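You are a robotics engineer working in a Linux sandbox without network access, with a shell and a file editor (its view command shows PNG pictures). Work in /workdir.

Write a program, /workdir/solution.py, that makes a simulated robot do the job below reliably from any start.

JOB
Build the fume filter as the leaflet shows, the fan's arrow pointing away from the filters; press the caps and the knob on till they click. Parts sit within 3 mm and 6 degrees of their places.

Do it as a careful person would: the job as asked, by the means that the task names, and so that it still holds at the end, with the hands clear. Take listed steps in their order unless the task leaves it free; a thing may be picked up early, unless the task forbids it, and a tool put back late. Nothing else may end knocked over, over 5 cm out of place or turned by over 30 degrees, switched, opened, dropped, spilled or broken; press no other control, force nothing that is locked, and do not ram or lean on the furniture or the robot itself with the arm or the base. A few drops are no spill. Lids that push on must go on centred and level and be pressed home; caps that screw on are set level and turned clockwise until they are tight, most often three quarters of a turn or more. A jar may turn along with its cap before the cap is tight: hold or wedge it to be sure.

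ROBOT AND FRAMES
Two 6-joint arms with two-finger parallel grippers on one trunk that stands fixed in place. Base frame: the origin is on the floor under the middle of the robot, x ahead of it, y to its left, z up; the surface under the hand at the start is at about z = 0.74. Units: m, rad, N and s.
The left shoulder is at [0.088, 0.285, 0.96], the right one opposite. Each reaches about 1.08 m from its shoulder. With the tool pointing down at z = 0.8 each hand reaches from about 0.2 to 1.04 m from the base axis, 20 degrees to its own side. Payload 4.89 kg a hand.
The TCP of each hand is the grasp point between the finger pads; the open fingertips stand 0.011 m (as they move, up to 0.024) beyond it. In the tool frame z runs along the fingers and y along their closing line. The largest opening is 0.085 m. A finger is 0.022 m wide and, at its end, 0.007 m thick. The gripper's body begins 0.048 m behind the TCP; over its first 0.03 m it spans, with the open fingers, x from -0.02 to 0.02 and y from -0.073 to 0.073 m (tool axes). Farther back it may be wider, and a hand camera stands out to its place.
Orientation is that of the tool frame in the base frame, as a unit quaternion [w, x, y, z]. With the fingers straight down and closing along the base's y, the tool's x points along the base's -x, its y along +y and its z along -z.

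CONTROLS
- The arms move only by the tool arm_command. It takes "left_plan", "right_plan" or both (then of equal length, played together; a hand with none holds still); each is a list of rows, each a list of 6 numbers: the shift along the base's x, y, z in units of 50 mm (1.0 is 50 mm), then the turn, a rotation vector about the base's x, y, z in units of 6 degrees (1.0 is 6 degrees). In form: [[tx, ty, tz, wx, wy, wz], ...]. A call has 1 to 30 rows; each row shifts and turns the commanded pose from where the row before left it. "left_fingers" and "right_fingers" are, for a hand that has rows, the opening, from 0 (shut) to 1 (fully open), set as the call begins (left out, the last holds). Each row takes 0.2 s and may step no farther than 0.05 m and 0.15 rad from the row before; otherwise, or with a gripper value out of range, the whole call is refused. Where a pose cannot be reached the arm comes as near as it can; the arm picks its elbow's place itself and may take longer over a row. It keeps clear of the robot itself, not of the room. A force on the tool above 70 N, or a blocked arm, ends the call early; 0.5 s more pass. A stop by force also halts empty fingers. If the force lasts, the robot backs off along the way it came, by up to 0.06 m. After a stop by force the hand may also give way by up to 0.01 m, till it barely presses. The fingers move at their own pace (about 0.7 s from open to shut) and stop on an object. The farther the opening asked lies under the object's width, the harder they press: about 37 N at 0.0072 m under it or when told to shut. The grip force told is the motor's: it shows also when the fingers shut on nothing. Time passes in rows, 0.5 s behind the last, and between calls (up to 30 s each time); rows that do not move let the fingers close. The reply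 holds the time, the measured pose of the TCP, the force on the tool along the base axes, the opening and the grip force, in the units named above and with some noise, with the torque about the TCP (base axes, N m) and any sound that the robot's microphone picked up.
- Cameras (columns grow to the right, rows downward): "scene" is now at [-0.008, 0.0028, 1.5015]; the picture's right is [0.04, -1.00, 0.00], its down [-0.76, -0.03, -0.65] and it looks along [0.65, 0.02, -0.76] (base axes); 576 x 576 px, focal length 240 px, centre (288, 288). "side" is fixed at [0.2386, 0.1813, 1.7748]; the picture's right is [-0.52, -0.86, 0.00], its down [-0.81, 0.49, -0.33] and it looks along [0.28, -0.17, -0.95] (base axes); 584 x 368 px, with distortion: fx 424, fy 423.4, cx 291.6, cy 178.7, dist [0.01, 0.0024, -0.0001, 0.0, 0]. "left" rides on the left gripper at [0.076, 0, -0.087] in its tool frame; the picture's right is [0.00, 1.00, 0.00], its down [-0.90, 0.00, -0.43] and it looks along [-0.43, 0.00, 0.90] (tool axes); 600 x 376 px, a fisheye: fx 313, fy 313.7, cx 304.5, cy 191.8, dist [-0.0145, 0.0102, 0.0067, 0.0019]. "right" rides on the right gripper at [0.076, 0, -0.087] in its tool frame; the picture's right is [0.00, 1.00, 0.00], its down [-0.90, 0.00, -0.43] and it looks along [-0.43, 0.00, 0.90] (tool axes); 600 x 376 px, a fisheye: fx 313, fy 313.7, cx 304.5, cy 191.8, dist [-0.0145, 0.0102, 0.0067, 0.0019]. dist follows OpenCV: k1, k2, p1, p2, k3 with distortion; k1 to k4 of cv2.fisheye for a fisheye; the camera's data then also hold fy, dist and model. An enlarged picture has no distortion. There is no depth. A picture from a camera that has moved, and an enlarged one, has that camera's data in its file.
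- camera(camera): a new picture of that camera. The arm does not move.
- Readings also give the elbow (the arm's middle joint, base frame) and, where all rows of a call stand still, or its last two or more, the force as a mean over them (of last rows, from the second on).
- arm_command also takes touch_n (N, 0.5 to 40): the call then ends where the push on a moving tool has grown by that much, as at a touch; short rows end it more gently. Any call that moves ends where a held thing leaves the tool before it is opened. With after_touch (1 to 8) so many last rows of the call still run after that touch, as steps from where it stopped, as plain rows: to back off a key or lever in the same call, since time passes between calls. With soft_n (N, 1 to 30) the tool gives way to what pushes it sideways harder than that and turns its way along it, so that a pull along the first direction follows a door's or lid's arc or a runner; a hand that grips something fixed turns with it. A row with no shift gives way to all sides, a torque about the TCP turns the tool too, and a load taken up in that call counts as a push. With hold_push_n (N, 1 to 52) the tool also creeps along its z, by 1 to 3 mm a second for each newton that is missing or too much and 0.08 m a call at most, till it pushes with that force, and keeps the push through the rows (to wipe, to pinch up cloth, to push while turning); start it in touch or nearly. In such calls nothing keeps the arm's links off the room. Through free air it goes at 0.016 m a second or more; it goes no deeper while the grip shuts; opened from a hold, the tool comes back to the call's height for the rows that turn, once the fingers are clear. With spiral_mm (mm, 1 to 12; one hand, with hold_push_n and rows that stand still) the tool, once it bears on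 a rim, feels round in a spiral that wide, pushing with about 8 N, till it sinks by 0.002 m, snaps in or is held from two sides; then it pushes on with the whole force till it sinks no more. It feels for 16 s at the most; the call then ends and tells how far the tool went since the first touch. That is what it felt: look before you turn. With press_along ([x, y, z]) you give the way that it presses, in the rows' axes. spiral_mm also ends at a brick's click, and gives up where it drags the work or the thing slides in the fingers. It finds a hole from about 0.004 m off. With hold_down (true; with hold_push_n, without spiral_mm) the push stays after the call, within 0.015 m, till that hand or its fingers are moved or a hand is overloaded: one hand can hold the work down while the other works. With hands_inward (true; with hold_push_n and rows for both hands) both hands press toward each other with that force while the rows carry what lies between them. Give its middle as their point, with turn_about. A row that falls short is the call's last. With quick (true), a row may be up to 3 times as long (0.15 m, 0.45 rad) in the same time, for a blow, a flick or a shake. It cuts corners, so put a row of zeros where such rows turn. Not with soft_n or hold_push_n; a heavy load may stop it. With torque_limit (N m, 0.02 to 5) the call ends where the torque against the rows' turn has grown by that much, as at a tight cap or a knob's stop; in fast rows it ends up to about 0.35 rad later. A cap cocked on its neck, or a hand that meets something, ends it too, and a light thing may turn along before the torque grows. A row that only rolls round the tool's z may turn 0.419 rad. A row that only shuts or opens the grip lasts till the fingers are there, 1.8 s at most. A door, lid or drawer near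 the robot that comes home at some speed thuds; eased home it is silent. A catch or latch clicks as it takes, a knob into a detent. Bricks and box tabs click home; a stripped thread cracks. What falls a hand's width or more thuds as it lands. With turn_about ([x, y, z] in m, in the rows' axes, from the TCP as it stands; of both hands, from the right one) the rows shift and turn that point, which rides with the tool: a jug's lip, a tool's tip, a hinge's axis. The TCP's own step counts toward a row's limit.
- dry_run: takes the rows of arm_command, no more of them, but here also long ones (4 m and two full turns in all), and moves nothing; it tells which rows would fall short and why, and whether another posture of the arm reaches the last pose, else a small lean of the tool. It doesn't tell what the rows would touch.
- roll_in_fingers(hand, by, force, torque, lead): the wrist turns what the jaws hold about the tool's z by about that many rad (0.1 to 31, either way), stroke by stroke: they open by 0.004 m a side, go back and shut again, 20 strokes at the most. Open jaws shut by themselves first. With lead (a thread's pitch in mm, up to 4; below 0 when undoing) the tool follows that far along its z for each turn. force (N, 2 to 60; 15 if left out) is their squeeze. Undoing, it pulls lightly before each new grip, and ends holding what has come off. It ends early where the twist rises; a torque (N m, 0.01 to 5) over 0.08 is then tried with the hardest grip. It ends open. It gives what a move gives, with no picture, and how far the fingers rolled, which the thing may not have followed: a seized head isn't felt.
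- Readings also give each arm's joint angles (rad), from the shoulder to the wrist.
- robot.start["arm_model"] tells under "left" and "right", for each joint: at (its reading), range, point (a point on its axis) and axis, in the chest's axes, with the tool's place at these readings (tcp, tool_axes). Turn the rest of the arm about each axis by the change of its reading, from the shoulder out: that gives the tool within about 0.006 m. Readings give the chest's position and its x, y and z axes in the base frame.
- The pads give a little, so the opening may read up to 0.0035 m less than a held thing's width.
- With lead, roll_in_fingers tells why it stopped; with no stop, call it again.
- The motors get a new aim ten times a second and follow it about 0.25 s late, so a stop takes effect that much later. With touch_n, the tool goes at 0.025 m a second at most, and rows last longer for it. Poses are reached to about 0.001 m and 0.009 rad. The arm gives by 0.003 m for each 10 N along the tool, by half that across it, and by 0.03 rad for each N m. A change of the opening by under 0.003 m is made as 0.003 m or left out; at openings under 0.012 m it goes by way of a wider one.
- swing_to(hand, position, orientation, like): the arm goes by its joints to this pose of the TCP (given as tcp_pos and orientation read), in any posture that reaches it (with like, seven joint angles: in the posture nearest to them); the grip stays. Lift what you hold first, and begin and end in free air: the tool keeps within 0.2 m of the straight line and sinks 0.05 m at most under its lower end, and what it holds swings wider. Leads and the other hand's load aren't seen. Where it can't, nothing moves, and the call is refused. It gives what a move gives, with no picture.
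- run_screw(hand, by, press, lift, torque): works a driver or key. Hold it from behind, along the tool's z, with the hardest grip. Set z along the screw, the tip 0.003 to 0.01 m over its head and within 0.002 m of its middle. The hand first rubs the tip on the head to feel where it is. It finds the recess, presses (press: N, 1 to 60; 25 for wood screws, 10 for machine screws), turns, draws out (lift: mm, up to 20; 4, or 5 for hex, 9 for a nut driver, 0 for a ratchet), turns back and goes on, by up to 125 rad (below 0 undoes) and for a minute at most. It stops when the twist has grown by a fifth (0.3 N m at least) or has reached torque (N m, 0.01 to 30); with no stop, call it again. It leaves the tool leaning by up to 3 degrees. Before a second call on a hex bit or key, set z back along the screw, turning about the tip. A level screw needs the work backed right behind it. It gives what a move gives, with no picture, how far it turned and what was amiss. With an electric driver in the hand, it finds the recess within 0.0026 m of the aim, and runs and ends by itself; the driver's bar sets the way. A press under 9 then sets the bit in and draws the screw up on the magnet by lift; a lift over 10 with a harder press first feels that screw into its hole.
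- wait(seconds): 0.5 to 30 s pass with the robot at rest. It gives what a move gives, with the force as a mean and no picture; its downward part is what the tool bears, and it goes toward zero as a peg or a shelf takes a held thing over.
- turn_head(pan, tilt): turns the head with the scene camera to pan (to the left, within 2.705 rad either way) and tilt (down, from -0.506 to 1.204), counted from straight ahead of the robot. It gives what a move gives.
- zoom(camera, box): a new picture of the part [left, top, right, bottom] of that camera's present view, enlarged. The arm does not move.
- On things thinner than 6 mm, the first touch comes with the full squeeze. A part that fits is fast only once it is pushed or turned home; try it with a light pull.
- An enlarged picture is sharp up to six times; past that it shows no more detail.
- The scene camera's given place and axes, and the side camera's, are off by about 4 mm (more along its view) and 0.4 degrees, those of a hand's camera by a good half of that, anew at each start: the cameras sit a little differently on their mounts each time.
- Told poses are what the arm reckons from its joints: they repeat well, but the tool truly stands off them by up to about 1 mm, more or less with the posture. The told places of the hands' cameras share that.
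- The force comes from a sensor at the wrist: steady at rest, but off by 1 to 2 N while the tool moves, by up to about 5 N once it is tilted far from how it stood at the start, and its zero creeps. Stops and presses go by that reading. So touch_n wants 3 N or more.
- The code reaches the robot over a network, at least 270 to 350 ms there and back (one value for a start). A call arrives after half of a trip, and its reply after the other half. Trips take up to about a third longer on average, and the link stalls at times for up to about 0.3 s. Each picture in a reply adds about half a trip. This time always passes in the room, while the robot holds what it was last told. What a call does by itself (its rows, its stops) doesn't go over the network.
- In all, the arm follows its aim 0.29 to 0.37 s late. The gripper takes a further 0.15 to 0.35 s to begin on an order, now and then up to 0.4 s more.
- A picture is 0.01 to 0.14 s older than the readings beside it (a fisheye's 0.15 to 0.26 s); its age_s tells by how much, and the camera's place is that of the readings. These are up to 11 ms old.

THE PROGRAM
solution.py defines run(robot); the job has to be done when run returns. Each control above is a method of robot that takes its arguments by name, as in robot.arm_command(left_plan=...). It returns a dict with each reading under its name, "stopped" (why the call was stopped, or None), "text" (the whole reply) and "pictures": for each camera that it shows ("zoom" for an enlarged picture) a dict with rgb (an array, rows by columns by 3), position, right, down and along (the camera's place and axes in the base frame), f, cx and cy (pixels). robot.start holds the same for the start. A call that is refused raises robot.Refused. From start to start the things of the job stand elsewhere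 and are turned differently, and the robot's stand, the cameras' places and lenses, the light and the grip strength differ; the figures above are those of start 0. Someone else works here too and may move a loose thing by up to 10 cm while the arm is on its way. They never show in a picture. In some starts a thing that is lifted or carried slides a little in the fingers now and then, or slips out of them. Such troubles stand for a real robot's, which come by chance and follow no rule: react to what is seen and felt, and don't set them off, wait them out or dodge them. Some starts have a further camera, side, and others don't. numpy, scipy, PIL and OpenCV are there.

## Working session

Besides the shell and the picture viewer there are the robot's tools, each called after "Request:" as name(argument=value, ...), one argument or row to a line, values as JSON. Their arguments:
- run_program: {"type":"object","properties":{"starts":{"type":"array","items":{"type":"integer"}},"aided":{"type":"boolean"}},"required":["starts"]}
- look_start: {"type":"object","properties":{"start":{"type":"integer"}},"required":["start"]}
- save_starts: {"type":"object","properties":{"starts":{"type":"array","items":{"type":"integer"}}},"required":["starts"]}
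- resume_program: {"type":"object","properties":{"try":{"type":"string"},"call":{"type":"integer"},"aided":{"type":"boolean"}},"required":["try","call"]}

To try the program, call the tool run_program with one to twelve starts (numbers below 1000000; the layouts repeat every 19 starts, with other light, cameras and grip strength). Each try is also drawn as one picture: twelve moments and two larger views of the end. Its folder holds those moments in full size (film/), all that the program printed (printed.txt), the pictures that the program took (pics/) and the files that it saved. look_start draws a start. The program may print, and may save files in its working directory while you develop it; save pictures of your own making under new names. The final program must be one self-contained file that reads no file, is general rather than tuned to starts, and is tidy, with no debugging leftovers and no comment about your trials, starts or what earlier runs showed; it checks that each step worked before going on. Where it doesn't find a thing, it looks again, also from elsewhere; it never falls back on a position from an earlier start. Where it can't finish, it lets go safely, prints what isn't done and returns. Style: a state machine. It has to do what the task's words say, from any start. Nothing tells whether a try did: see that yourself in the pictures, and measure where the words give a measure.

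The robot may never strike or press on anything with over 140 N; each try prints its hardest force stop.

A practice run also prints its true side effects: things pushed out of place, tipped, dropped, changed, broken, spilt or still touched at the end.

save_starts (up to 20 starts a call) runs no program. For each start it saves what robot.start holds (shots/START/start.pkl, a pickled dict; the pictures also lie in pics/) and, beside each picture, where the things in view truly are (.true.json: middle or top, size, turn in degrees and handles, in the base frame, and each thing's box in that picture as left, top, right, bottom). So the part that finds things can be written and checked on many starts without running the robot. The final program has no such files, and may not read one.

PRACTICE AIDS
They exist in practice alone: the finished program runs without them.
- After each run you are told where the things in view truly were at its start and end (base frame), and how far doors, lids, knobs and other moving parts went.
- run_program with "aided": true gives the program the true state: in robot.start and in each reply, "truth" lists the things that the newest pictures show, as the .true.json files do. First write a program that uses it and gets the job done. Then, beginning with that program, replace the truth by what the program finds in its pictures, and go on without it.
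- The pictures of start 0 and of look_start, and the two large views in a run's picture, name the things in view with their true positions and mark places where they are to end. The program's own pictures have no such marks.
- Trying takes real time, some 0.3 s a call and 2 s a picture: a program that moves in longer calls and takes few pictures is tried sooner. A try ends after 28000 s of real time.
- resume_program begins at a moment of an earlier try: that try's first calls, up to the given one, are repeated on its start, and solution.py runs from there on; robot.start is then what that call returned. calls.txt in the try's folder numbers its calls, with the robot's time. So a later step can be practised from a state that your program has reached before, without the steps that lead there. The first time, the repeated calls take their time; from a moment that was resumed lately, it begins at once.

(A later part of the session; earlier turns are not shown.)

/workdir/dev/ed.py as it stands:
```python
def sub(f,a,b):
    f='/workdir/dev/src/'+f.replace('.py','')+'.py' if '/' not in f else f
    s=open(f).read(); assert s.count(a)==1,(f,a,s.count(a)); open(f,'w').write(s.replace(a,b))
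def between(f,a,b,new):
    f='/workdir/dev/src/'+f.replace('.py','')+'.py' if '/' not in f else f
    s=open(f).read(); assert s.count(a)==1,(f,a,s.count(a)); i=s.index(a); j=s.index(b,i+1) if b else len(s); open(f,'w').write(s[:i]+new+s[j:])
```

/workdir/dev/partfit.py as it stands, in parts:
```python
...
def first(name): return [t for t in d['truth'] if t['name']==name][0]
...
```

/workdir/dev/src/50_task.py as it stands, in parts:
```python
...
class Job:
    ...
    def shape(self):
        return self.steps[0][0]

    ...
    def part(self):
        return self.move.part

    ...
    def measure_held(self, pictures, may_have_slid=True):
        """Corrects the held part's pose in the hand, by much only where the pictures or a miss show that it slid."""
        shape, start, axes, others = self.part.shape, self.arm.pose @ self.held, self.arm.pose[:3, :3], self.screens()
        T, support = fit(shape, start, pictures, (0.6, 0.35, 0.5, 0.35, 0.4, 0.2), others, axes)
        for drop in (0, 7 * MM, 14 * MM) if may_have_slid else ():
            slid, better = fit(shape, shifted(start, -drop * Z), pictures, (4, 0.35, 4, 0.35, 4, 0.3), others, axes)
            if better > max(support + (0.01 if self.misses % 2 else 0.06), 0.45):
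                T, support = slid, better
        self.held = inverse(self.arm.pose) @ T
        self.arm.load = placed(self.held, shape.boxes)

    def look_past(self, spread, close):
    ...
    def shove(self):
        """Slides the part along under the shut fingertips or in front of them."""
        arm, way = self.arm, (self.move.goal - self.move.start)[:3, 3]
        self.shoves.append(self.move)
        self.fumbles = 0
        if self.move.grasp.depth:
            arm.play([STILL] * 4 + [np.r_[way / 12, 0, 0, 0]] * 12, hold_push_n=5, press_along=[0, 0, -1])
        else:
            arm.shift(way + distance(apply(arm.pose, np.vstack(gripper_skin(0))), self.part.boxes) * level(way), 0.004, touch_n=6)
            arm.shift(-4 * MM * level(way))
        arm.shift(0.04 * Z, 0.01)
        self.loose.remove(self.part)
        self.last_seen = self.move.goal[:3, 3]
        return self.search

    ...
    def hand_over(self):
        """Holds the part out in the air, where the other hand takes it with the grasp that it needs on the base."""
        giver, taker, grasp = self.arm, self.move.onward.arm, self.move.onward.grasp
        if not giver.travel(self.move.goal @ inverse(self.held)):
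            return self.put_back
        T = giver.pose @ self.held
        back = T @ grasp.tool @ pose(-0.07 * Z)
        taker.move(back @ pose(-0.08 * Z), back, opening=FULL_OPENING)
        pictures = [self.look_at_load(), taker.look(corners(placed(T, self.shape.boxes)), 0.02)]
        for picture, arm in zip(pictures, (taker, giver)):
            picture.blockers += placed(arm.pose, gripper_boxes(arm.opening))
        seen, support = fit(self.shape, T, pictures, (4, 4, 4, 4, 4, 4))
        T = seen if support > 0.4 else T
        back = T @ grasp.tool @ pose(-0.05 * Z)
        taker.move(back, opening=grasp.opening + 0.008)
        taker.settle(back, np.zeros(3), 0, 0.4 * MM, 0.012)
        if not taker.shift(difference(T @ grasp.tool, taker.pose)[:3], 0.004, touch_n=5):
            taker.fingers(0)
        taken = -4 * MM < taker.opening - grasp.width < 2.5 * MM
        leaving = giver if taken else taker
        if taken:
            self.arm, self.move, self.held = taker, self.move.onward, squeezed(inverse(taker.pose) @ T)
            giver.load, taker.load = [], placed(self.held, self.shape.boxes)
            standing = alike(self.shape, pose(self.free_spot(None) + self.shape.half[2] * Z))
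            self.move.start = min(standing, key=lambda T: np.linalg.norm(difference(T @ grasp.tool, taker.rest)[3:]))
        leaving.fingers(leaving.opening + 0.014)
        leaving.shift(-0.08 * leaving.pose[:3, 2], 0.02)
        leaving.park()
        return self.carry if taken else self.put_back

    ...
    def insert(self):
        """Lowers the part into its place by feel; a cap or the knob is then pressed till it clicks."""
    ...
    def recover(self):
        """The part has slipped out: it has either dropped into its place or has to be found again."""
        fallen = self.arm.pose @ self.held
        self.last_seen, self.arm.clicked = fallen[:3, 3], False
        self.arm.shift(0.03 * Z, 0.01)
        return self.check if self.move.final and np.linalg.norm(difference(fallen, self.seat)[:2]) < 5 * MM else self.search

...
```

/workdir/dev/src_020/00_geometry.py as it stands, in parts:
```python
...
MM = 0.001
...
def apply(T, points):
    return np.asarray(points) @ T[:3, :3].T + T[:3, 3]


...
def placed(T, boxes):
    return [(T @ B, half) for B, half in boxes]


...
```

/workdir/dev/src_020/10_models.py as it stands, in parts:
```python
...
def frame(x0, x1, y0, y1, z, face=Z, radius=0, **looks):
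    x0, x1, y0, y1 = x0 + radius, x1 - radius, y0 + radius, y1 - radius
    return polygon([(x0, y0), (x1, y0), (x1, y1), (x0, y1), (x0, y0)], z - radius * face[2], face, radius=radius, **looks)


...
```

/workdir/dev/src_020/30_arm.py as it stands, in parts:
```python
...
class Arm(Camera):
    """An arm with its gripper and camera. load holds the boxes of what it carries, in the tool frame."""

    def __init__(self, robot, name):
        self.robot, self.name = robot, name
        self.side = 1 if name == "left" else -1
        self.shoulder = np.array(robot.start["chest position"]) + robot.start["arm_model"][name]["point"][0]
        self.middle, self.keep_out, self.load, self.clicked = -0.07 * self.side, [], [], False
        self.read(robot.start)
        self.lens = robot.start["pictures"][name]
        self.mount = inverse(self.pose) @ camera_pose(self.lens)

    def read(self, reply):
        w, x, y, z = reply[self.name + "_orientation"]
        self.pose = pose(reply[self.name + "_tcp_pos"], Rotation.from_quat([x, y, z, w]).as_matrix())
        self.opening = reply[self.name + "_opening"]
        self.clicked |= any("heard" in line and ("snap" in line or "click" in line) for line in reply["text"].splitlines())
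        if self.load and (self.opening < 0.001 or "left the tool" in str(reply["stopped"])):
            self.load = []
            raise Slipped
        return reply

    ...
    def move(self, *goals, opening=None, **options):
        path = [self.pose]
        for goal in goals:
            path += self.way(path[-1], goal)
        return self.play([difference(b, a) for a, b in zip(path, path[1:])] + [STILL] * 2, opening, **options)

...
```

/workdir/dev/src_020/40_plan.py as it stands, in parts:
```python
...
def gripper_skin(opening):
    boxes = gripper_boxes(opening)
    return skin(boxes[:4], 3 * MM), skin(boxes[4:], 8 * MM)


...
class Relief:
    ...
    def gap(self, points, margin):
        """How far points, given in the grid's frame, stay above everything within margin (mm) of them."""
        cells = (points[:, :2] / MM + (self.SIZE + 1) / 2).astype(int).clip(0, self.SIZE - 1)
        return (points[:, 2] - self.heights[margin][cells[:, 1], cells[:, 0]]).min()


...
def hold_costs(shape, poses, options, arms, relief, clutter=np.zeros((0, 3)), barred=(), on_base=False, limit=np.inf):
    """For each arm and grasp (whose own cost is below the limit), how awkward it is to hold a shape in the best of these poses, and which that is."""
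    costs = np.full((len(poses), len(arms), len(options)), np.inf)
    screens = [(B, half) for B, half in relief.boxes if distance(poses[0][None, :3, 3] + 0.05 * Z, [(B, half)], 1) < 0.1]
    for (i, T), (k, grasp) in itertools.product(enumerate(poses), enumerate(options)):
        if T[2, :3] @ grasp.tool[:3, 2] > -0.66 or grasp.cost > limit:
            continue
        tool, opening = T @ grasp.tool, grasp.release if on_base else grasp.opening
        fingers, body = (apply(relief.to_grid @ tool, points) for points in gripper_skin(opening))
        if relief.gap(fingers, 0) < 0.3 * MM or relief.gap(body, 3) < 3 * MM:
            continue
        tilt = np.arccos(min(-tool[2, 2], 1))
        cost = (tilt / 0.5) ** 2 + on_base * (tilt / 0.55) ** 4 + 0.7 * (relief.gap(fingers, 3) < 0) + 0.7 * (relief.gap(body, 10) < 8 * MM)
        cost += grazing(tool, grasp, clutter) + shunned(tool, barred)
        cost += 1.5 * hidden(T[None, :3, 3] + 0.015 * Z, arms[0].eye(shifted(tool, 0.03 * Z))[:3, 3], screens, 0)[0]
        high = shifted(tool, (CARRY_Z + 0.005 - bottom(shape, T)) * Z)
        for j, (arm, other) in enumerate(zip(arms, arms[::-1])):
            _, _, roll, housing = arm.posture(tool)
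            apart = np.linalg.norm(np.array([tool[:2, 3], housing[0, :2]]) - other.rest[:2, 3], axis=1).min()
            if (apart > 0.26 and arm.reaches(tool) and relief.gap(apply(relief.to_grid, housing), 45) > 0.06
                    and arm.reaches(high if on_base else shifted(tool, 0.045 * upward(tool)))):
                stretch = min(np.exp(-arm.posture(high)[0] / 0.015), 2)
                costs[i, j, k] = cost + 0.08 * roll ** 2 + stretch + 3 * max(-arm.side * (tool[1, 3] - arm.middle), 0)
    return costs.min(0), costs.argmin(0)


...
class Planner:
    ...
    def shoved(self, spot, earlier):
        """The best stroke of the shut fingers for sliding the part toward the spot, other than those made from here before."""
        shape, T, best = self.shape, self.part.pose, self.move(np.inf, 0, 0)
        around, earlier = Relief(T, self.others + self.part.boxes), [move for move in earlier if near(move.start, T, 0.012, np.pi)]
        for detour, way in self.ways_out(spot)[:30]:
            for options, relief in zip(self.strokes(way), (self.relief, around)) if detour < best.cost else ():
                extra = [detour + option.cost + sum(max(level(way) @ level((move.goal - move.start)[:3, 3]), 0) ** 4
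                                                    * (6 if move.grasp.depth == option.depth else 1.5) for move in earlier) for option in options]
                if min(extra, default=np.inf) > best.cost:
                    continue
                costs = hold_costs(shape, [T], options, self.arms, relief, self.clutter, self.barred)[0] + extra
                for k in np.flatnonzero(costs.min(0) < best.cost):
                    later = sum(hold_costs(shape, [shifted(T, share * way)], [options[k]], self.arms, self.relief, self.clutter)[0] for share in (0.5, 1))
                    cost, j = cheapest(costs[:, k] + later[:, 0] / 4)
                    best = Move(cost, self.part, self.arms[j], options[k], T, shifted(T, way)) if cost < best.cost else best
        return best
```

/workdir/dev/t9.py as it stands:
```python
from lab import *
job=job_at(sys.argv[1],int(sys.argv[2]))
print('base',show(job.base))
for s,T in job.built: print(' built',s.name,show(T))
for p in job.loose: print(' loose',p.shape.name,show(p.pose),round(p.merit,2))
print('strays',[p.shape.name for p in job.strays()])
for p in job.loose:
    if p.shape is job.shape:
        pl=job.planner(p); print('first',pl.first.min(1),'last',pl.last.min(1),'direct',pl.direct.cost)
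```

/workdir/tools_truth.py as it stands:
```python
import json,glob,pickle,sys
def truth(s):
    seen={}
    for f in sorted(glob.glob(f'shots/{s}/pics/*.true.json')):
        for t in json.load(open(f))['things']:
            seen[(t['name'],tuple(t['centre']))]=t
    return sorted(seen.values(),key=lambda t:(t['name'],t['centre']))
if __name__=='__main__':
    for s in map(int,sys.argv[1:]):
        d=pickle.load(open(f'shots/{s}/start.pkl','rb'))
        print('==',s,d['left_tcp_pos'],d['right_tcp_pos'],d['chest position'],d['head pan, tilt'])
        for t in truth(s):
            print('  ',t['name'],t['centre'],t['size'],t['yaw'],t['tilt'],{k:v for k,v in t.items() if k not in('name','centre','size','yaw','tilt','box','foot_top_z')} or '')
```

```bash
cd /workdir && cat > /tmp/e1.py <<'EOF'
import sys; sys.path.insert(0,'/workdir/dev')
from ed import *
sub('30_arm','''    """An arm with its gripper and camera. load holds the boxes of what it carries, in the tool frame."""''',
 '''    """An arm with its gripper and camera. load holds the boxes of what it carries, in the tool frame; width is the opening on it."""''')
sub('30_arm','self.middle, self.keep_out, self.load, self.clicked = -0.07 * self.side, [], [], False','self.middle, self.keep_out, self.load, self.width, self.clicked = -0.07 * self.side, [], [], 0.0, False')
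sub('30_arm','(self.opening < 0.001 or "left the tool"','(self.opening < self.width - 3 * MM or "left the tool"')
sub('50_task','''            arm.load = placed(self.held, shape.boxes)
            fast''','''            arm.load, arm.width = placed(self.held, shape.boxes), arm.opening
            fast''')
sub('50_task','''giver.load, taker.load = [], placed(self.held, self.shape.boxes)''','''giver.load, taker.load, taker.width = [], placed(self.held, self.shape.boxes), taker.opening''')
sub('50_task','''        """The part has slipped out: it has either dropped into its place or has to be found again."""
        fallen = self.arm.pose @ self.held
        self.last_seen, self.arm.clicked = fallen[:3, 3], False
''','''        """The part has slipped out, into its place or elsewhere. The fingers may have shut on a rod instead, so they open first."""
        fallen = self.arm.pose @ self.held
        self.last_seen, self.arm.clicked = fallen[:3, 3], False
        self.arm.fingers(self.move.grasp.release)
''')
sub('40_plan','''        tool, opening = T @ grasp.tool, grasp.release if on_base else grasp.opening
        fingers, body = (apply(relief.to_grid @ tool, points) for points in gripper_skin(opening))
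        if relief.gap(fingers, 0) < 0.3 * MM or relief.gap(body, 3) < 3 * MM:
            continue
        tilt = np.arccos(min(-tool[2, 2], 1))
        cost = (tilt / 0.5) ** 2 + on_base * (tilt / 0.55) ** 4 + 0.7 * (relief.gap(fingers, 3) < 0) + 0.7 * (relief.gap(body, 10) < 8 * MM)
''','''        tool, opening = T @ grasp.tool, grasp.release if on_base else grasp.opening
        fingers, body = (apply(relief.to_grid @ tool, points) for points in gripper_skin(opening))
        tight = relief.gap(fingers, 0) < 0.3 * MM
        if tight and (not on_base or relief.gap(apply(relief.to_grid @ tool, gripper_skin(grasp.width)[0]), 0) < 0.3 * MM):
            continue
        if relief.gap(body, 3) < 3 * MM:
            continue
        tilt = np.arccos(min(-tool[2, 2], 1))
        cost = (tilt / 0.5) ** 2 + on_base * (tilt / 0.55) ** 4
        cost += 6 * tight + 0.7 * (relief.gap(fingers, 3) < 0) + 0.7 * (relief.gap(body, 10) < 8 * MM)
''')
sub('40_plan','''        shape, T, best = self.shape, self.part.pose, self.move(np.inf, 0, 0)
''','''        shape, T, best = self.shape, self.part.pose, self.move(np.inf, 0, 0)
        if self.goal is not None and np.isinf(self.last).all():
            return best
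''')
EOF
python3 /tmp/e1.py && cd dev && ./py t9.py 020_start174 233 | tail -1; cd ..; python3 tools_truth.py 0 | head -30; cat dev/build.py
```

```text
first [ 0. inf] last [6.82 6.81] direct 7.036425831217245
== 0 [0.5969, 0.3927, 1.049] [0.5562, -0.0695, 1.0879] [-0.0, 0.0, 0.9602] [0.035, 0.867]
   carbon cassette [0.512, 0.431, 0.789] [0.016, 0.086, 0.08] -91.0 0 
   carbon cassette [0.645, 0.26, 0.789] [0.016, 0.086, 0.08] -91.0 0 
   dust screen [0.51, 0.292, 0.789] [0.01, 0.086, 0.08] -91.0 0 
   end grille [0.51, 0.232, 0.789] [0.005, 0.088, 0.081] -91.0 0 
   end grille [0.646, 0.425, 0.789] [0.005, 0.088, 0.081] -91.0 0 
   filter base [0.601, 0.023, 0.794] [0.236, 0.18, 0.108] -87.0 0 
   filter fan [0.511, 0.361, 0.789] [0.025, 0.086, 0.08] 89.0 0 
   filter lid [0.468, -0.273, 0.763] [0.224, 0.124, 0.028] -89.0 0 
   pleated filter [0.765, 0.355, 0.751] [0.022, 0.086, 0.08] 23.0 90 
   rod cap [0.58, 0.328, 0.756] [0.016, 0.016, 0.014] 14.0 0 
   side window [0.636, -0.271, 0.789] [0.005, 0.188, 0.081] 1.0 0 
   side window [0.686, -0.271, 0.789] [0.005, 0.188, 0.081] 1.0 0 
   slotted post [0.577, -0.242, 0.79] [0.02, 0.02, 0.082] -91.0 0 
   slotted post [0.577, -0.182, 0.79] [0.02, 0.02, 0.082] -98.0 0 
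   slotted post [0.578, -0.302, 0.79] [0.02, 0.02, 0.082] -84.0 0 
   slotted post [0.579, -0.362, 0.79] [0.02, 0.02, 0.082] -77.0 0 
"""build.py [final] [stop=N] [draw=0] [resume=RUNDIR:CALL]"""
import sys,glob,pickle,zlib,base64
o=dict(a.split('=') if '=' in a else (a,1) for a in sys.argv[1:])
s=''.join(open(f).read() for f in sorted(glob.glob('/workdir/dev/src/[0-7]*.py')))
if 'final' not in o:
    res=''
    if 'resume' in o:
        d,n=o['resume'].split(':'); d=glob.glob(f'/workdir/runs/{d}*')[0]
        snap=pickle.load(open(f'{d}/snap{int(n):04d}.pkl','rb')); first=pickle.load(open(sorted(glob.glob(d+'/snap*.pkl'))[0],'rb'))
        snap['arms']=[(a[0],a[1],{k:v for k,v in f[2].items() if k!='rgb'},a[3],a[4]) for a,f in zip(snap['arms'],first['arms'])]
        res=base64.b64encode(zlib.compress(pickle.dumps(snap))).decode()
    s+=f"\nDROP, STOP_AFTER, DRAW, RESUME = {o.get('drop',0)}, {o.get('stop',99)}, {o.get('draw',1)}, {res!r}\n"+open('/workdir/dev/src/90_debug.py').read()
compile(s,'solution.py','exec'); open('/workdir/solution.py','w').write(s); print(len(s.splitlines()),'lines')
```

```bash
cd /workdir && python3 - <<'EOF'
import sys; sys.path.insert(0,'/workdir/dev')
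from ed import *
sub('30_arm','(self.opening < self.width - 3 * MM or "left the tool"','(self.opening < max(self.width - 3 * MM, MM) or "left the tool"')
EOF
cp solution.py dev/solution_020.py
cat > solution.py <<'EOF'
import numpy as np
def run(robot):
    def go(d, n, **k):
        r = robot.arm_command(right_plan=[list(np.array(d) / n / 0.05) + [0, 0, 0]] * n + [[0] * 6], **k)
        print(r['right_tcp_pos'], r['right_ft_force'], r['stopped']); return np.array(r['right_tcp_pos'])
    p = np.array(robot.start['right_tcp_pos'])
    p = go(np.array([0.45, -0.03, 0.80]) - p, 10, right_fingers=0)
    p = go([0, 0, -0.045], 12, touch_n=5)
    for k in range(3):
        try:
            r = robot.arm_command(right_plan=[[0] * 6] * 4 + [[0, -1 / 12, 0, 0, 0, 0]] * 12, hold_push_n=5, press_along=[0, 0, -1], touch_n=15)
            print(r['t'], r['right_tcp_pos'], r['right_ft_force'], r['stopped'])
            if r['stopped']: break
        except robot.Refused as e:
            print('refused', e); break
    go([0, 0, 0.2], 6)
EOF
```

```text
(no output)
```

Request:
run_program(
  starts=[0],
)

```text
start 0: the program ran to its end; ended at 21 s after 6 calls; force stops 0; side effects: none; picture: runs/021_start0/film.png
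truly, at the start (base frame, m): filter base middle [0.601, 0.023, 0.794], turned -87.0 degrees; slotted post middle [0.577, -0.182, 0.79], turned -98.0 degrees; slotted post middle [0.577, -0.242, 0.79], turned -91.0 degrees; slotted post middle [0.578, -0.302, 0.79], turned -84.0 degrees; slotted post middle [0.579, -0.362, 0.79], turned -77.0 degrees; side window middle [0.636, -0.271, 0.789], turned 1.0 degrees; end grille middle [0.51, 0.232, 0.789], turned -91.0 degrees; side window middle [0.686, -0.271, 0.789], turned 1.0 degrees; end grille middle [0.646, 0.425, 0.789], turned -91.0 degrees; dust screen middle [0.51, 0.292, 0.789], turned -91.0 degrees; pleated filter middle [0.765, 0.355, 0.751], turned 23.0 degrees; carbon cassette middle [0.512, 0.431, 0.789], turned -91.0 degrees; carbon cassette middle [0.645, 0.26, 0.789], turned -91.0 degrees; filter fan middle [0.511, 0.361, 0.789], turned 89.0 degrees; filter lid middle [0.468, -0.273, 0.763], turned -89.0 degrees; rod cap middle [0.58, 0.328, 0.756], turned 14.0 degrees
truly, at the end (base frame, m): filter base middle [0.601, 0.023, 0.794], turned -87.0 degrees; slotted post middle [0.582, -0.213, 0.79], turned -89.0 degrees; slotted post middle [0.592, -0.272, 0.79], turned -82.0 degrees; slotted post middle [0.603, -0.331, 0.79], turned -75.0 degrees; slotted post middle [0.613, -0.39, 0.79], turned -67.0 degrees; side window middle [0.655, -0.291, 0.789], turned 10.0 degrees; end grille middle [0.51, 0.232, 0.789], turned -91.0 degrees; side window middle [0.704, -0.282, 0.789], turned 10.0 degrees; end grille middle [0.646, 0.425, 0.789], turned -91.0 degrees; dust screen middle [0.51, 0.292, 0.789], turned -91.0 degrees; pleated filter middle [0.765, 0.355, 0.751], turned 23.0 degrees; carbon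 cassette middle [0.512, 0.431, 0.789], turned -91.0 degrees; carbon cassette middle [0.645, 0.26, 0.789], turned -91.0 degrees; filter fan middle [0.511, 0.361, 0.789], turned 89.0 degrees; filter lid middle [0.489, -0.32, 0.763], turned -80.0 degrees; rod cap middle [0.58, 0.328, 0.756], turned 14.0 degrees
[0.4497, -0.0295, 0.7995] [0.4, -0.4, 0.4] None
[0.4503, -0.0291, 0.7641] [0.5, -0.2, 0.9] stopped in row 12 (right hand): the force on the tool changed by as much as was asked; the commanded pose now lies on the row's line, as far along as the tool got
10.2 [0.4506, -0.0793, 0.7639] [-0.2, 2.6, 4.1] None
14.2 [0.4503, -0.1281, 0.7645] [-1.9, 8.2, 4.3] None
18.3 [0.4499, -0.1781, 0.7657] [-1.6, 10.8, 7.3] None
[0.45, -0.1811, 0.9637] [0.1, -0.3, -0.2] None
```

```bash
cd /workdir && python3 - <<'EOF'
import sys; sys.path.insert(0,'/workdir/dev')
from ed import *
sub('50_task','hold_push_n=5, press_along=[0, 0, -1])','hold_push_n=5, press_along=[0, 0, -1], touch_n=10)')
EOF
python3 dev/build.py && cp -r dev/src dev/src_022
```

```text
2170 lines
```

Request:
run_program(
  starts=[191,192,193,194,195,196,197,198,199,200,201,202],
)

```text
start 191: the program ran to its end; ended at 1310 s after 518 calls; force stops 0; side effects: none; picture: runs/022_start191/film.png
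truly, at the start (base frame, m): filter base middle [0.736, 0.079, 0.794], turned -4.0 degrees; slotted post middle [0.729, -0.124, 0.79], turned -99.0 degrees; slotted post middle [0.729, -0.184, 0.79], turned -92.0 degrees; slotted post middle [0.729, -0.244, 0.79], turned -85.0 degrees; slotted post middle [0.729, -0.304, 0.79], turned -78.0 degrees; side window middle [0.787, -0.214, 0.789], turned 0.0 degrees; end grille middle [0.657, 0.29, 0.789], turned -91.0 degrees; side window middle [0.837, -0.214, 0.789], turned 0.0 degrees; end grille middle [0.794, 0.484, 0.789], turned -91.0 degrees; dust screen middle [0.657, 0.35, 0.789], turned -91.0 degrees; pleated filter middle [0.831, 0.437, 0.789], turned -91.0 degrees; carbon cassette middle [0.659, 0.49, 0.789], turned -91.0 degrees; carbon cassette middle [0.792, 0.319, 0.789], turned -91.0 degrees; filter fan middle [0.658, 0.42, 0.789], turned 89.0 degrees; filter lid middle [0.602, -0.324, 0.763], turned 98.0 degrees; rod cap middle [0.728, 0.458, 0.756], turned 33.0 degrees
truly, at the end (base frame, m): filter base middle [0.736, 0.079, 0.794], turned -4.0 degrees; slotted post middle [0.841, 0.144, 0.793], turned -94.0 degrees; slotted post middle [0.642, 0.158, 0.793], turned -94.0 degrees; slotted post middle [0.834, 0.044, 0.793], turned -94.0 degrees; slotted post middle [0.635, 0.059, 0.793], turned -96.0 degrees; side window middle [0.742, 0.151, 0.792], turned -94.0 degrees; end grille middle [0.838, 0.094, 0.792], turned 176.0 degrees; side window middle [0.734, 0.051, 0.792], turned -94.0 degrees; end grille middle [0.639, 0.108, 0.792], turned 176.0 degrees; dust screen middle [0.667, 0.106, 0.792], turned 176.0 degrees; pleated filter middle [0.698, 0.104, 0.792], turned 176.0 degrees;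 carbon cassette middle [0.766, 0.099, 0.792], turned 176.0 degrees; carbon cassette middle [0.733, 0.101, 0.792], turned 176.0 degrees; filter fan middle [0.802, 0.097, 0.792], turned -4.0 degrees; filter lid middle [0.738, 0.101, 0.848], turned 176.0 degrees; rod cap middle [0.841, 0.144, 0.847], turned 14.0 degrees
The fume filter is built.
end t=1310 calls=518 pics=136 cpu=138

start 192: the program ran to its end; ended at 1285 s after 543 calls; force stops 0; side effects: none; picture: runs/022_start192/film.png
truly, at the start (base frame, m): filter base middle [0.747, -0.013, 0.794], turned -88.0 degrees; slotted post middle [0.751, -0.225, 0.79], turned -103.0 degrees; slotted post middle [0.747, -0.284, 0.79], turned -96.0 degrees; slotted post middle [0.743, -0.344, 0.79], turned -89.0 degrees; slotted post middle [0.739, -0.404, 0.79], turned -82.0 degrees; side window middle [0.803, -0.318, 0.789], turned -4.0 degrees; end grille middle [0.66, 0.175, 0.789], turned -90.0 degrees; side window middle [0.853, -0.322, 0.789], turned -4.0 degrees; end grille middle [0.795, 0.37, 0.789], turned -90.0 degrees; dust screen middle [0.66, 0.235, 0.789], turned -90.0 degrees; pleated filter middle [0.776, 0.326, 0.789], turned 111.0 degrees; carbon cassette middle [0.66, 0.375, 0.789], turned -90.0 degrees; carbon cassette middle [0.795, 0.205, 0.789], turned -90.0 degrees; filter fan middle [0.66, 0.305, 0.789], turned 90.0 degrees; filter lid middle [0.636, -0.307, 0.763], turned -94.0 degrees; rod cap middle [0.57, 0.38, 0.756], turned -90.0 degrees
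truly, at the end (base frame, m): filter base middle [0.747, -0.013, 0.794], turned -88.0 degrees; slotted post middle [0.723, -0.114, 0.793], turned -88.0 degrees; slotted post middle [0.823, -0.11, 0.793], turned -88.0 degrees; slotted post middle [0.816, 0.09, 0.793], turned -88.0 degrees; slotted post middle [0.716, 0.086, 0.793], turned -89.0 degrees; side window middle [0.82, -0.01, 0.792], turned 2.0 degrees; end grille middle [0.767, 0.087, 0.792], turned -88.0 degrees; side window middle [0.719, -0.014, 0.792], turned 2.0 degrees; end grille middle [0.773, -0.112, 0.792], turned -88.0 degrees; dust screen middle [0.767, 0.059, 0.792], turned -88.0 degrees; pleated filter middle [0.768, 0.027, 0.792], turned 92.0 degrees; carbon cassette middle [0.77, -0.04, 0.792], turned -88.0 degrees; carbon cassette middle [0.77, -0.008, 0.792], turned -88.0 degrees; filter fan middle [0.772, -0.076, 0.792], turned -88.0 degrees; filter lid middle [0.77, -0.012, 0.848], turned -88.0 degrees; rod cap middle [0.816, 0.09, 0.847], turned -119.0 degrees
The fume filter is built.
end t=1285 calls=543 pics=137 cpu=120

start 193: the program ran to its end; ended at 2059 s after 770 calls; force stops 0; side effects: none; picture: runs/022_start193/film.png
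truly, at the start (base frame, m): filter base middle [0.806, 0.039, 0.794], turned -82.0 degrees; slotted post middle [0.786, -0.168, 0.79], turned -95.0 degrees; slotted post middle [0.79, -0.228, 0.79], turned -88.0 degrees; slotted post middle [0.794, -0.288, 0.79], turned -81.0 degrees; slotted post middle [0.798, -0.348, 0.79], turned -74.0 degrees; side window middle [0.85, -0.254, 0.789], turned 4.0 degrees; end grille middle [0.71, 0.225, 0.789], turned -90.0 degrees; side window middle [0.9, -0.251, 0.789], turned 4.0 degrees; end grille middle [0.845, 0.42, 0.789], turned -90.0 degrees; dust screen middle [0.71, 0.285, 0.789], turned -90.0 degrees; pleated filter middle [0.845, 0.34, 0.789], turned -90.0 degrees; carbon cassette middle [0.71, 0.425, 0.789], turned -90.0 degrees; carbon cassette middle [0.845, 0.255, 0.789], turned -90.0 degrees; filter fan middle [0.71, 0.355, 0.789], turned 90.0 degrees; filter lid middle [0.682, -0.265, 0.763], turned -86.0 degrees; rod cap middle [0.767, 0.316, 0.756], turned -25.0 degrees
truly, at the end (base frame, m): filter base middle [0.806, 0.039, 0.794], turned -82.0 degrees; slotted post middle [0.865, 0.148, 0.793], turned -82.0 degrees; slotted post middle [0.89, -0.051, 0.793], turned -82.0 degrees; slotted post middle [0.792, -0.063, 0.793], turned -86.0 degrees; slotted post middle [0.765, 0.135, 0.793], turned -173.0 degrees; side window middle [0.878, 0.049, 0.792], turned -173.0 degrees; end grille middle [0.841, -0.057, 0.792], turned 97.0 degrees; side window middle [0.778, 0.036, 0.792], turned 8.0 degrees; end grille middle [0.814, 0.141, 0.792], turned 97.0 degrees; dust screen middle [0.818, 0.113, 0.792], turned -82.0 degrees; pleated filter middle [0.822, 0.081, 0.792], turned -82.0 degrees; carbon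 cassette middle [0.832, 0.015, 0.792], turned -82.0 degrees; carbon cassette middle [0.827, 0.046, 0.792], turned -82.0 degrees; filter fan middle [0.837, -0.021, 0.792], turned -82.0 degrees; filter lid middle [0.827, 0.041, 0.848], turned 97.0 degrees; rod cap middle [0.791, -0.064, 0.847], turned -46.0 degrees
The fume filter is built.
end t=2059 calls=770 pics=190 cpu=260

start 194: the program ran to its end; ended at 1558 s after 616 calls; force stops 0; side effects: none; picture: runs/022_start194/film.png
truly, at the start (base frame, m): filter base middle [0.697, 0.026, 0.794], turned -86.0 degrees; slotted post middle [0.634, -0.188, 0.79], turned -100.0 degrees; slotted post middle [0.633, -0.248, 0.79], turned -93.0 degrees; slotted post middle [0.632, -0.308, 0.79], turned -86.0 degrees; slotted post middle [0.63, -0.368, 0.79], turned -79.0 degrees; side window middle [0.69, -0.279, 0.789], turned -1.0 degrees; end grille middle [0.56, 0.225, 0.789], turned -90.0 degrees; side window middle [0.74, -0.28, 0.789], turned -1.0 degrees; end grille middle [0.695, 0.42, 0.789], turned -90.0 degrees; dust screen middle [0.56, 0.285, 0.789], turned -90.0 degrees; pleated filter middle [0.667, 0.384, 0.789], turned 86.0 degrees; carbon cassette middle [0.56, 0.425, 0.789], turned -90.0 degrees; carbon cassette middle [0.695, 0.255, 0.789], turned -90.0 degrees; filter fan middle [0.56, 0.355, 0.789], turned 90.0 degrees; filter lid middle [0.522, -0.276, 0.763], turned -91.0 degrees; rod cap middle [0.658, 0.346, 0.756], turned 94.0 degrees
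truly, at the end (base frame, m): filter base middle [0.697, 0.026, 0.794], turned -86.0 degrees; slotted post middle [0.663, 0.124, 0.793], turned -86.0 degrees; slotted post middle [0.762, 0.131, 0.793], turned -86.0 degrees; slotted post middle [0.776, -0.068, 0.793], turned -86.0 degrees; slotted post middle [0.676, -0.075, 0.793], turned -86.0 degrees; side window middle [0.769, 0.031, 0.792], turned 4.0 degrees; end grille middle [0.727, -0.072, 0.792], turned -86.0 degrees; side window middle [0.669, 0.024, 0.792], turned 4.0 degrees; end grille middle [0.713, 0.128, 0.792], turned -86.0 degrees; dust screen middle [0.715, 0.099, 0.792], turned -86.0 degrees; pleated filter middle [0.716, 0.067, 0.792], turned 94.0 degrees; carbon cassette middle [0.722, 0.0, 0.792], turned -86.0 degrees; carbon cassette middle [0.719, 0.032, 0.792], turned -86.0 degrees; filter fan middle [0.724, -0.036, 0.792], turned -86.0 degrees; filter lid middle [0.72, 0.028, 0.848], turned -86.0 degrees; rod cap middle [0.663, 0.124, 0.847], turned 13.0 degrees
The fume filter is built.
end t=1557 calls=616 pics=153 cpu=166

start 195: the program ran to its end; ended at 1448 s after 600 calls; force stops 0; side effects: none; picture: runs/022_start195/film.png
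truly, at the start (base frame, m): filter base middle [0.753, -0.003, 0.794], turned -171.0 degrees; slotted post middle [0.747, -0.228, 0.79], turned -98.0 degrees; slotted post middle [0.747, -0.288, 0.79], turned -91.0 degrees; slotted post middle [0.748, -0.348, 0.79], turned -84.0 degrees; slotted post middle [0.748, -0.408, 0.79], turned -77.0 degrees; side window middle [0.805, -0.317, 0.789], turned 1.0 degrees; end grille middle [0.66, 0.175, 0.789], turned -90.0 degrees; side window middle [0.855, -0.317, 0.789], turned 1.0 degrees; end grille middle [0.795, 0.37, 0.789], turned -90.0 degrees; dust screen middle [0.66, 0.235, 0.789], turned -90.0 degrees; pleated filter middle [0.874, 0.305, 0.788], turned 71.0 degrees; carbon cassette middle [0.66, 0.375, 0.789], turned -90.0 degrees; carbon cassette middle [0.795, 0.205, 0.789], turned -90.0 degrees; filter fan middle [0.66, 0.305, 0.789], turned 90.0 degrees; filter lid middle [0.638, -0.375, 0.763], turned -90.0 degrees; rod cap middle [0.728, 0.378, 0.756], turned 51.0 degrees
truly, at the end (base frame, m): filter base middle [0.753, -0.003, 0.794], turned -171.0 degrees; slotted post middle [0.665, -0.089, 0.793], turned -81.0 degrees; slotted post middle [0.863, -0.058, 0.793], turned -81.0 degrees; slotted post middle [0.847, 0.041, 0.793], turned -82.0 degrees; slotted post middle [0.65, 0.009, 0.793], turned -81.0 degrees; side window middle [0.764, -0.074, 0.792], turned 99.0 degrees; end grille middle [0.658, -0.04, 0.792], turned -171.0 degrees; side window middle [0.748, 0.025, 0.792], turned 99.0 degrees; end grille middle [0.855, -0.009, 0.792], turned -171.0 degrees; dust screen middle [0.827, -0.013, 0.792], turned -171.0 degrees; pleated filter middle [0.795, -0.018, 0.792], turned 9.0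 degrees; carbon cassette middle [0.73, -0.029, 0.792], turned -171.0 degrees; carbon cassette middle [0.761, -0.023, 0.792], turned -171.0 degrees; filter fan middle [0.693, -0.035, 0.792], turned -171.0 degrees; filter lid middle [0.756, -0.025, 0.848], turned 9.0 degrees; rod cap middle [0.665, -0.089, 0.847], turned 1.0 degrees
The fume filter is built.
end t=1448 calls=600 pics=153 cpu=148

start 196: the program ran to its end; ended at 1549 s after 607 calls; force stops 0; side effects: none; picture: runs/022_start196/film.png
truly, at the start (base frame, m): filter base middle [0.824, -0.132, 0.794], turned -94.0 degrees; slotted post middle [0.784, -0.339, 0.79], turned -96.0 degrees; slotted post middle [0.787, -0.399, 0.79], turned -89.0 degrees; slotted post middle [0.79, -0.459, 0.79], turned -82.0 degrees; slotted post middle [0.793, -0.519, 0.79], turned -75.0 degrees; side window middle [0.846, -0.426, 0.789], turned 3.0 degrees; end grille middle [0.724, 0.081, 0.789], turned -89.0 degrees; side window middle [0.896, -0.424, 0.789], turned 3.0 degrees; end grille middle [0.855, 0.278, 0.789], turned -89.0 degrees; dust screen middle [0.723, 0.141, 0.789], turned -89.0 degrees; pleated filter middle [0.857, 0.198, 0.789], turned -89.0 degrees; carbon cassette middle [0.72, 0.281, 0.789], turned -89.0 degrees; carbon cassette middle [0.858, 0.113, 0.789], turned -89.0 degrees; filter fan middle [0.722, 0.211, 0.789], turned 91.0 degrees; filter lid middle [0.678, -0.435, 0.763], turned -87.0 degrees; rod cap middle [0.89, 0.308, 0.756], turned -158.0 degrees
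truly, at the end (base frame, m): filter base middle [0.825, -0.132, 0.794], turned -95.0 degrees; slotted post middle [0.904, -0.038, 0.793], turned -94.0 degrees; slotted post middle [0.889, -0.238, 0.793], turned -95.0 degrees; slotted post middle [0.804, -0.03, 0.793], turned -96.0 degrees; slotted post middle [0.789, -0.23, 0.793], turned -94.0 degrees; side window middle [0.897, -0.137, 0.792], turned 176.0 degrees; end grille middle [0.84, -0.234, 0.792], turned -94.0 degrees; side window middle [0.796, -0.13, 0.792], turned 176.0 degrees; end grille middle [0.854, -0.034, 0.792], turned -94.0 degrees; dust screen middle [0.853, -0.063, 0.792], turned -95.0 degrees; pleated filter middle [0.849, -0.094, 0.792], turned -95.0 degrees; carbon cassette middle [0.847, -0.129, 0.792], turned -94.0 degrees; carbon cassette middle [0.844, -0.161, 0.792], turned -95.0 degrees; filter fan middle [0.841, -0.197, 0.792], turned -94.0 degrees; filter lid middle [0.847, -0.134, 0.848], turned 85.0 degrees; rod cap middle [0.789, -0.229, 0.847], turned 81.0 degrees
The fume filter is built.
end t=1549 calls=607 pics=145 cpu=138

start 197: the program ran to its end; ended at 1396 s after 576 calls; force stops 0; side effects: none; picture: runs/022_start197/film.png
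truly, at the start (base frame, m): filter base middle [0.812, -0.023, 0.794], turned -88.0 degrees; slotted post middle [0.809, -0.225, 0.79], turned -104.0 degrees; slotted post middle [0.804, -0.285, 0.79], turned -97.0 degrees; slotted post middle [0.8, -0.345, 0.79], turned -90.0 degrees; slotted post middle [0.795, -0.404, 0.79], turned -83.0 degrees; side window middle [0.86, -0.319, 0.789], turned -5.0 degrees; end grille middle [0.703, 0.181, 0.789], turned -93.0 degrees; side window middle [0.91, -0.324, 0.789], turned -5.0 degrees; end grille middle [0.847, 0.369, 0.789], turned -93.0 degrees; dust screen middle [0.706, 0.24, 0.789], turned -93.0 degrees; pleated filter middle [0.97, 0.349, 0.751], turned 85.0 degrees; carbon cassette middle [0.713, 0.38, 0.789], turned -93.0 degrees; carbon cassette middle [0.839, 0.204, 0.789], turned -93.0 degrees; filter fan middle [0.709, 0.31, 0.789], turned 87.0 degrees; filter lid middle [0.692, -0.306, 0.763], turned -95.0 degrees; rod cap middle [0.712, 0.346, 0.756], turned 102.0 degrees
truly, at the end (base frame, m): filter base middle [0.812, -0.022, 0.794], turned -88.0 degrees; slotted post middle [0.78, 0.076, 0.793], turned -88.0 degrees; slotted post middle [0.88, 0.08, 0.793], turned -87.0 degrees; slotted post middle [0.888, -0.12, 0.793], turned -88.0 degrees; slotted post middle [0.788, -0.124, 0.793], turned -88.0 degrees; side window middle [0.884, -0.02, 0.792], turned 2.0 degrees; end grille middle [0.838, -0.121, 0.792], turned -88.0 degrees; side window middle [0.784, -0.025, 0.792], turned 2.0 degrees; end grille middle [0.831, 0.078, 0.792], turned -88.0 degrees; dust screen middle [0.831, 0.05, 0.792], turned -88.0 degrees; pleated filter middle [0.833, 0.018, 0.792], turned -88.0 degrees; carbon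 cassette middle [0.835, -0.049, 0.792], turned -88.0 degrees; carbon cassette middle [0.835, -0.017, 0.792], turned -88.0 degrees; filter fan middle [0.837, -0.085, 0.792], turned -88.0 degrees; filter lid middle [0.835, -0.022, 0.848], turned -88.0 degrees; rod cap middle [0.78, 0.076, 0.847], turned -1.0 degrees
The fume filter is built.
end t=1396 calls=576 pics=141 cpu=163

start 198: the program ran to its end; ended at 1237 s after 531 calls; force stops 0; side effects: none; picture: runs/022_start198/film.png
truly, at the start (base frame, m): filter base middle [0.683, 0.015, 0.794], turned -94.0 degrees; slotted post middle [0.693, -0.187, 0.79], turned -102.0 degrees; slotted post middle [0.689, -0.246, 0.79], turned -95.0 degrees; slotted post middle [0.686, -0.306, 0.79], turned -88.0 degrees; slotted post middle [0.682, -0.366, 0.79], turned -81.0 degrees; side window middle [0.745, -0.28, 0.789], turned -3.0 degrees; end grille middle [0.618, 0.237, 0.789], turned -86.0 degrees; side window middle [0.795, -0.283, 0.789], turned -3.0 degrees; end grille middle [0.74, 0.44, 0.789], turned -86.0 degrees; dust screen middle [0.614, 0.296, 0.789], turned -86.0 degrees; pleated filter middle [0.807, 0.342, 0.789], turned -41.0 degrees; carbon cassette middle [0.605, 0.436, 0.789], turned -86.0 degrees; carbon cassette middle [0.75, 0.275, 0.789], turned -86.0 degrees; filter fan middle [0.521, 0.363, 0.789], turned -37.0 degrees; filter lid middle [0.556, -0.353, 0.763], turned 73.0 degrees; rod cap middle [0.697, 0.398, 0.756], turned 147.0 degrees
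truly, at the end (base frame, m): filter base middle [0.684, 0.015, 0.794], turned -94.0 degrees; slotted post middle [0.65, -0.083, 0.793], turned -94.0 degrees; slotted post middle [0.75, -0.089, 0.793], turned -94.0 degrees; slotted post middle [0.762, 0.11, 0.793], turned -93.0 degrees; slotted post middle [0.662, 0.116, 0.793], turned -94.0 degrees; side window middle [0.756, 0.01, 0.792], turned -4.0 degrees; end grille middle [0.713, 0.113, 0.792], turned -94.0 degrees; side window middle [0.655, 0.016, 0.792], turned -3.0 degrees; end grille middle [0.7, -0.086, 0.792], turned -93.0 degrees; dust screen middle [0.71, 0.085, 0.792], turned -94.0 degrees; pleated filter middle [0.708, 0.053, 0.792], turned -93.0 degrees; carbon cassette middle [0.704, -0.014, 0.792], turned -93.0 degrees; carbon cassette middle [0.706, 0.018, 0.792], turned -93.0 degrees; filter fan middle [0.702, -0.05, 0.792], turned -93.0 degrees; filter lid middle [0.706, 0.014, 0.848], turned 86.0 degrees; rod cap middle [0.762, 0.11, 0.847], turned 130.0 degrees
The fume filter is built.
end t=1237 calls=531 pics=133 cpu=120

start 199: the program ran to its end; ended at 1540 s after 614 calls; force stops 0; side effects: none; picture: runs/022_start199/film.png
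truly, at the start (base frame, m): filter base middle [0.632, -0.07, 0.794], turned -90.0 degrees; slotted post middle [0.64, -0.271, 0.79], turned -103.0 degrees; slotted post middle [0.636, -0.331, 0.79], turned -96.0 degrees; slotted post middle [0.633, -0.391, 0.79], turned -89.0 degrees; slotted post middle [0.629, -0.45, 0.79], turned -82.0 degrees; side window middle [0.692, -0.364, 0.789], turned -4.0 degrees; end grille middle [0.565, 0.138, 0.789], turned -91.0 degrees; side window middle [0.742, -0.367, 0.789], turned -4.0 degrees; end grille middle [0.705, 0.329, 0.789], turned -91.0 degrees; dust screen middle [0.567, 0.198, 0.789], turned -91.0 degrees; pleated filter middle [0.703, 0.249, 0.789], turned -91.0 degrees; carbon cassette middle [0.57, 0.338, 0.789], turned -91.0 degrees; carbon cassette middle [0.701, 0.164, 0.789], turned -91.0 degrees; filter fan middle [0.569, 0.268, 0.789], turned 89.0 degrees; filter lid middle [0.525, -0.354, 0.763], turned -94.0 degrees; rod cap middle [0.48, 0.345, 0.756], turned -91.0 degrees
truly, at the end (base frame, m): filter base middle [0.632, -0.07, 0.794], turned -90.0 degrees; slotted post middle [0.605, -0.17, 0.793], turned -91.0 degrees; slotted post middle [0.705, -0.169, 0.793], turned -90.0 degrees; slotted post middle [0.704, 0.031, 0.793], turned -89.0 degrees; slotted post middle [0.604, 0.03, 0.793], turned -91.0 degrees; side window middle [0.705, -0.07, 0.792], turned -180.0 degrees; end grille middle [0.653, 0.03, 0.792], turned -90.0 degrees; side window middle [0.604, -0.069, 0.792], turned -180.0 degrees; end grille middle [0.655, -0.17, 0.792], turned -90.0 degrees; dust screen middle [0.655, 0.001, 0.792], turned -90.0 degrees; pleated filter middle [0.654, -0.031, 0.792], turned -90.0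 degrees; carbon cassette middle [0.654, -0.066, 0.792], turned -90.0 degrees; carbon cassette middle [0.654, -0.097, 0.792], turned -90.0 degrees; filter fan middle [0.655, -0.134, 0.792], turned -90.0 degrees; filter lid middle [0.654, -0.07, 0.848], turned 90.0 degrees; rod cap middle [0.605, -0.17, 0.847], turned -153.0 degrees
The fume filter is built.
end t=1540 calls=614 pics=147 cpu=180

start 200: the program ran to its end; ended at 1338 s after 544 calls; force stops 0; side effects: none; picture: runs/022_start200/film.png
truly, at the start (base frame, m): filter base middle [0.683, 0.046, 0.794], turned -89.0 degrees; slotted post middle [0.691, -0.188, 0.79], turned -98.0 degrees; slotted post middle [0.692, -0.248, 0.79], turned -91.0 degrees; slotted post middle [0.693, -0.308, 0.79], turned -84.0 degrees; slotted post middle [0.695, -0.368, 0.79], turned -77.0 degrees; side window middle [0.751, -0.277, 0.789], turned 1.0 degrees; end grille middle [0.61, 0.225, 0.789], turned -90.0 degrees; side window middle [0.801, -0.275, 0.789], turned 1.0 degrees; end grille middle [0.745, 0.42, 0.789], turned -90.0 degrees; dust screen middle [0.61, 0.285, 0.789], turned -90.0 degrees; pleated filter middle [0.835, 0.368, 0.786], turned -109.0 degrees; carbon cassette middle [0.61, 0.425, 0.789], turned -90.0 degrees; carbon cassette middle [0.745, 0.255, 0.789], turned -90.0 degrees; filter fan middle [0.61, 0.355, 0.789], turned 90.0 degrees; filter lid middle [0.583, -0.28, 0.763], turned -89.0 degrees; rod cap middle [0.54, 0.367, 0.756], turned -171.0 degrees
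truly, at the end (base frame, m): filter base middle [0.683, 0.046, 0.794], turned -89.0 degrees; slotted post middle [0.656, -0.054, 0.793], turned -89.0 degrees; slotted post middle [0.756, -0.053, 0.793], turned -89.0 degrees; slotted post middle [0.754, 0.147, 0.793], turned -88.0 degrees; slotted post middle [0.654, 0.146, 0.793], turned -90.0 degrees; side window middle [0.655, 0.046, 0.792], turned -179.0 degrees; end grille middle [0.706, -0.053, 0.792], turned -90.0 degrees; side window middle [0.755, 0.047, 0.792], turned -180.0 degrees; end grille middle [0.703, 0.147, 0.792], turned -89.0 degrees; dust screen middle [0.704, 0.118, 0.792], turned -90.0 degrees; pleated filter middle [0.705, 0.086, 0.792], turned -90.0 degrees; carbon cassette middle [0.705, 0.019, 0.792], turned -89.0 degrees; carbon cassette middle [0.705, 0.051, 0.792], turned -90.0 degrees; filter fan middle [0.705, -0.018, 0.792], turned -89.0 degrees; filter lid middle [0.705, 0.047, 0.848], turned 91.0 degrees; rod cap middle [0.754, 0.147, 0.847], turned 158.0 degrees
The fume filter is built.
end t=1338 calls=544 pics=137 cpu=124

start 201: the program ran to its end; ended at 1264 s after 528 calls; force stops 0; side effects: none; picture: runs/022_start201/film.png
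truly, at the start (base frame, m): filter base middle [0.629, 0.027, 0.794], turned 85.0 degrees; slotted post middle [0.648, -0.181, 0.79], turned -100.0 degrees; slotted post middle [0.647, -0.241, 0.79], turned -93.0 degrees; slotted post middle [0.645, -0.301, 0.79], turned -86.0 degrees; slotted post middle [0.644, -0.361, 0.79], turned -79.0 degrees; side window middle [0.704, -0.273, 0.789], turned -1.0 degrees; end grille middle [0.56, 0.225, 0.789], turned -90.0 degrees; side window middle [0.754, -0.274, 0.789], turned -1.0 degrees; end grille middle [0.695, 0.42, 0.789], turned -90.0 degrees; dust screen middle [0.56, 0.285, 0.789], turned -90.0 degrees; pleated filter middle [0.759, 0.356, 0.789], turned -116.0 degrees; carbon cassette middle [0.56, 0.425, 0.789], turned -90.0 degrees; carbon cassette middle [0.695, 0.255, 0.789], turned -90.0 degrees; filter fan middle [0.56, 0.355, 0.789], turned 90.0 degrees; filter lid middle [0.536, -0.269, 0.763], turned -91.0 degrees; rod cap middle [0.483, 0.363, 0.756], turned 165.0 degrees
truly, at the end (base frame, m): filter base middle [0.629, 0.027, 0.794], turned 85.0 degrees; slotted post middle [0.549, -0.066, 0.793], turned -94.0 degrees; slotted post middle [0.649, -0.075, 0.793], turned -96.0 degrees; slotted post middle [0.666, 0.124, 0.793], turned -94.0 degrees; slotted post middle [0.566, 0.133, 0.793], turned -96.0 degrees; side window middle [0.658, 0.024, 0.792], turned -5.0 degrees; end grille middle [0.615, 0.128, 0.792], turned -95.0 degrees; side window middle [0.557, 0.033, 0.792], turned -5.0 degrees; end grille middle [0.598, -0.071, 0.792], turned -95.0 degrees; dust screen middle [0.601, -0.042, 0.792], turned -95.0 degrees; pleated filter middle [0.604, -0.01, 0.792], turned -95.0 degrees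; carbon cassette middle [0.61, 0.056, 0.792], turned -95.0 degrees; carbon cassette middle [0.607, 0.024, 0.792], turned -95.0 degrees; filter fan middle [0.612, 0.093, 0.792], turned 85.0 degrees; filter lid middle [0.608, 0.029, 0.848], turned -95.0 degrees; rod cap middle [0.648, -0.075, 0.847], turned -170.0 degrees
The fume filter is built.
end t=1264 calls=528 pics=133 cpu=125

start 202: the program ran to its end; ended at 1456 s after 572 calls; force stops 0; side effects: none; picture: runs/022_start202/film.png
truly, at the start (base frame, m): filter base middle [0.627, 0.048, 0.794], turned -90.0 degrees; slotted post middle [0.627, -0.165, 0.79], turned -99.0 degrees; slotted post middle [0.627, -0.225, 0.79], turned -92.0 degrees; slotted post middle [0.627, -0.285, 0.79], turned -85.0 degrees; slotted post middle [0.627, -0.345, 0.79], turned -78.0 degrees; side window middle [0.685, -0.255, 0.789], turned 0.0 degrees; end grille middle [0.56, 0.225, 0.789], turned -90.0 degrees; side window middle [0.735, -0.255, 0.789], turned 0.0 degrees; end grille middle [0.695, 0.42, 0.789], turned -90.0 degrees; dust screen middle [0.56, 0.285, 0.789], turned -90.0 degrees; pleated filter middle [0.454, 0.358, 0.789], turned -2.0 degrees; carbon cassette middle [0.56, 0.425, 0.789], turned -90.0 degrees; carbon cassette middle [0.695, 0.255, 0.789], turned -90.0 degrees; filter fan middle [0.56, 0.355, 0.789], turned 90.0 degrees; filter lid middle [0.508, -0.371, 0.763], turned 105.0 degrees; rod cap middle [0.466, 0.458, 0.756], turned 141.0 degrees
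truly, at the end (base frame, m): filter base middle [0.627, 0.048, 0.794], turned -90.0 degrees; slotted post middle [0.599, 0.147, 0.793], turned -92.0 degrees; slotted post middle [0.7, 0.148, 0.793], turned -90.0 degrees; slotted post middle [0.7, -0.052, 0.793], turned -90.0 degrees; slotted post middle [0.6, -0.052, 0.793], turned -90.0 degrees; side window middle [0.7, 0.048, 0.792], turned 0.0 degrees; end grille middle [0.65, -0.052, 0.792], turned -90.0 degrees; side window middle [0.599, 0.048, 0.792], turned 0.0 degrees; end grille middle [0.65, 0.148, 0.792], turned -90.0 degrees; dust screen middle [0.649, 0.119, 0.792], turned -90.0 degrees; pleated filter middle [0.65, 0.087, 0.792], turned -90.0 degrees; carbon cassette middle [0.65, 0.02, 0.792], turned -90.0 degrees; carbon cassette middle [0.65, 0.052, 0.792], turned -90.0 degrees; filter fan middle [0.65, -0.017, 0.792], turned -90.0 degrees; filter lid middle [0.65, 0.048, 0.848], turned -90.0 degrees; rod cap middle [0.599, -0.052, 0.847], turned 68.0 degrees
The fume filter is built.
end t=1456 calls=572 pics=144 cpu=151
```

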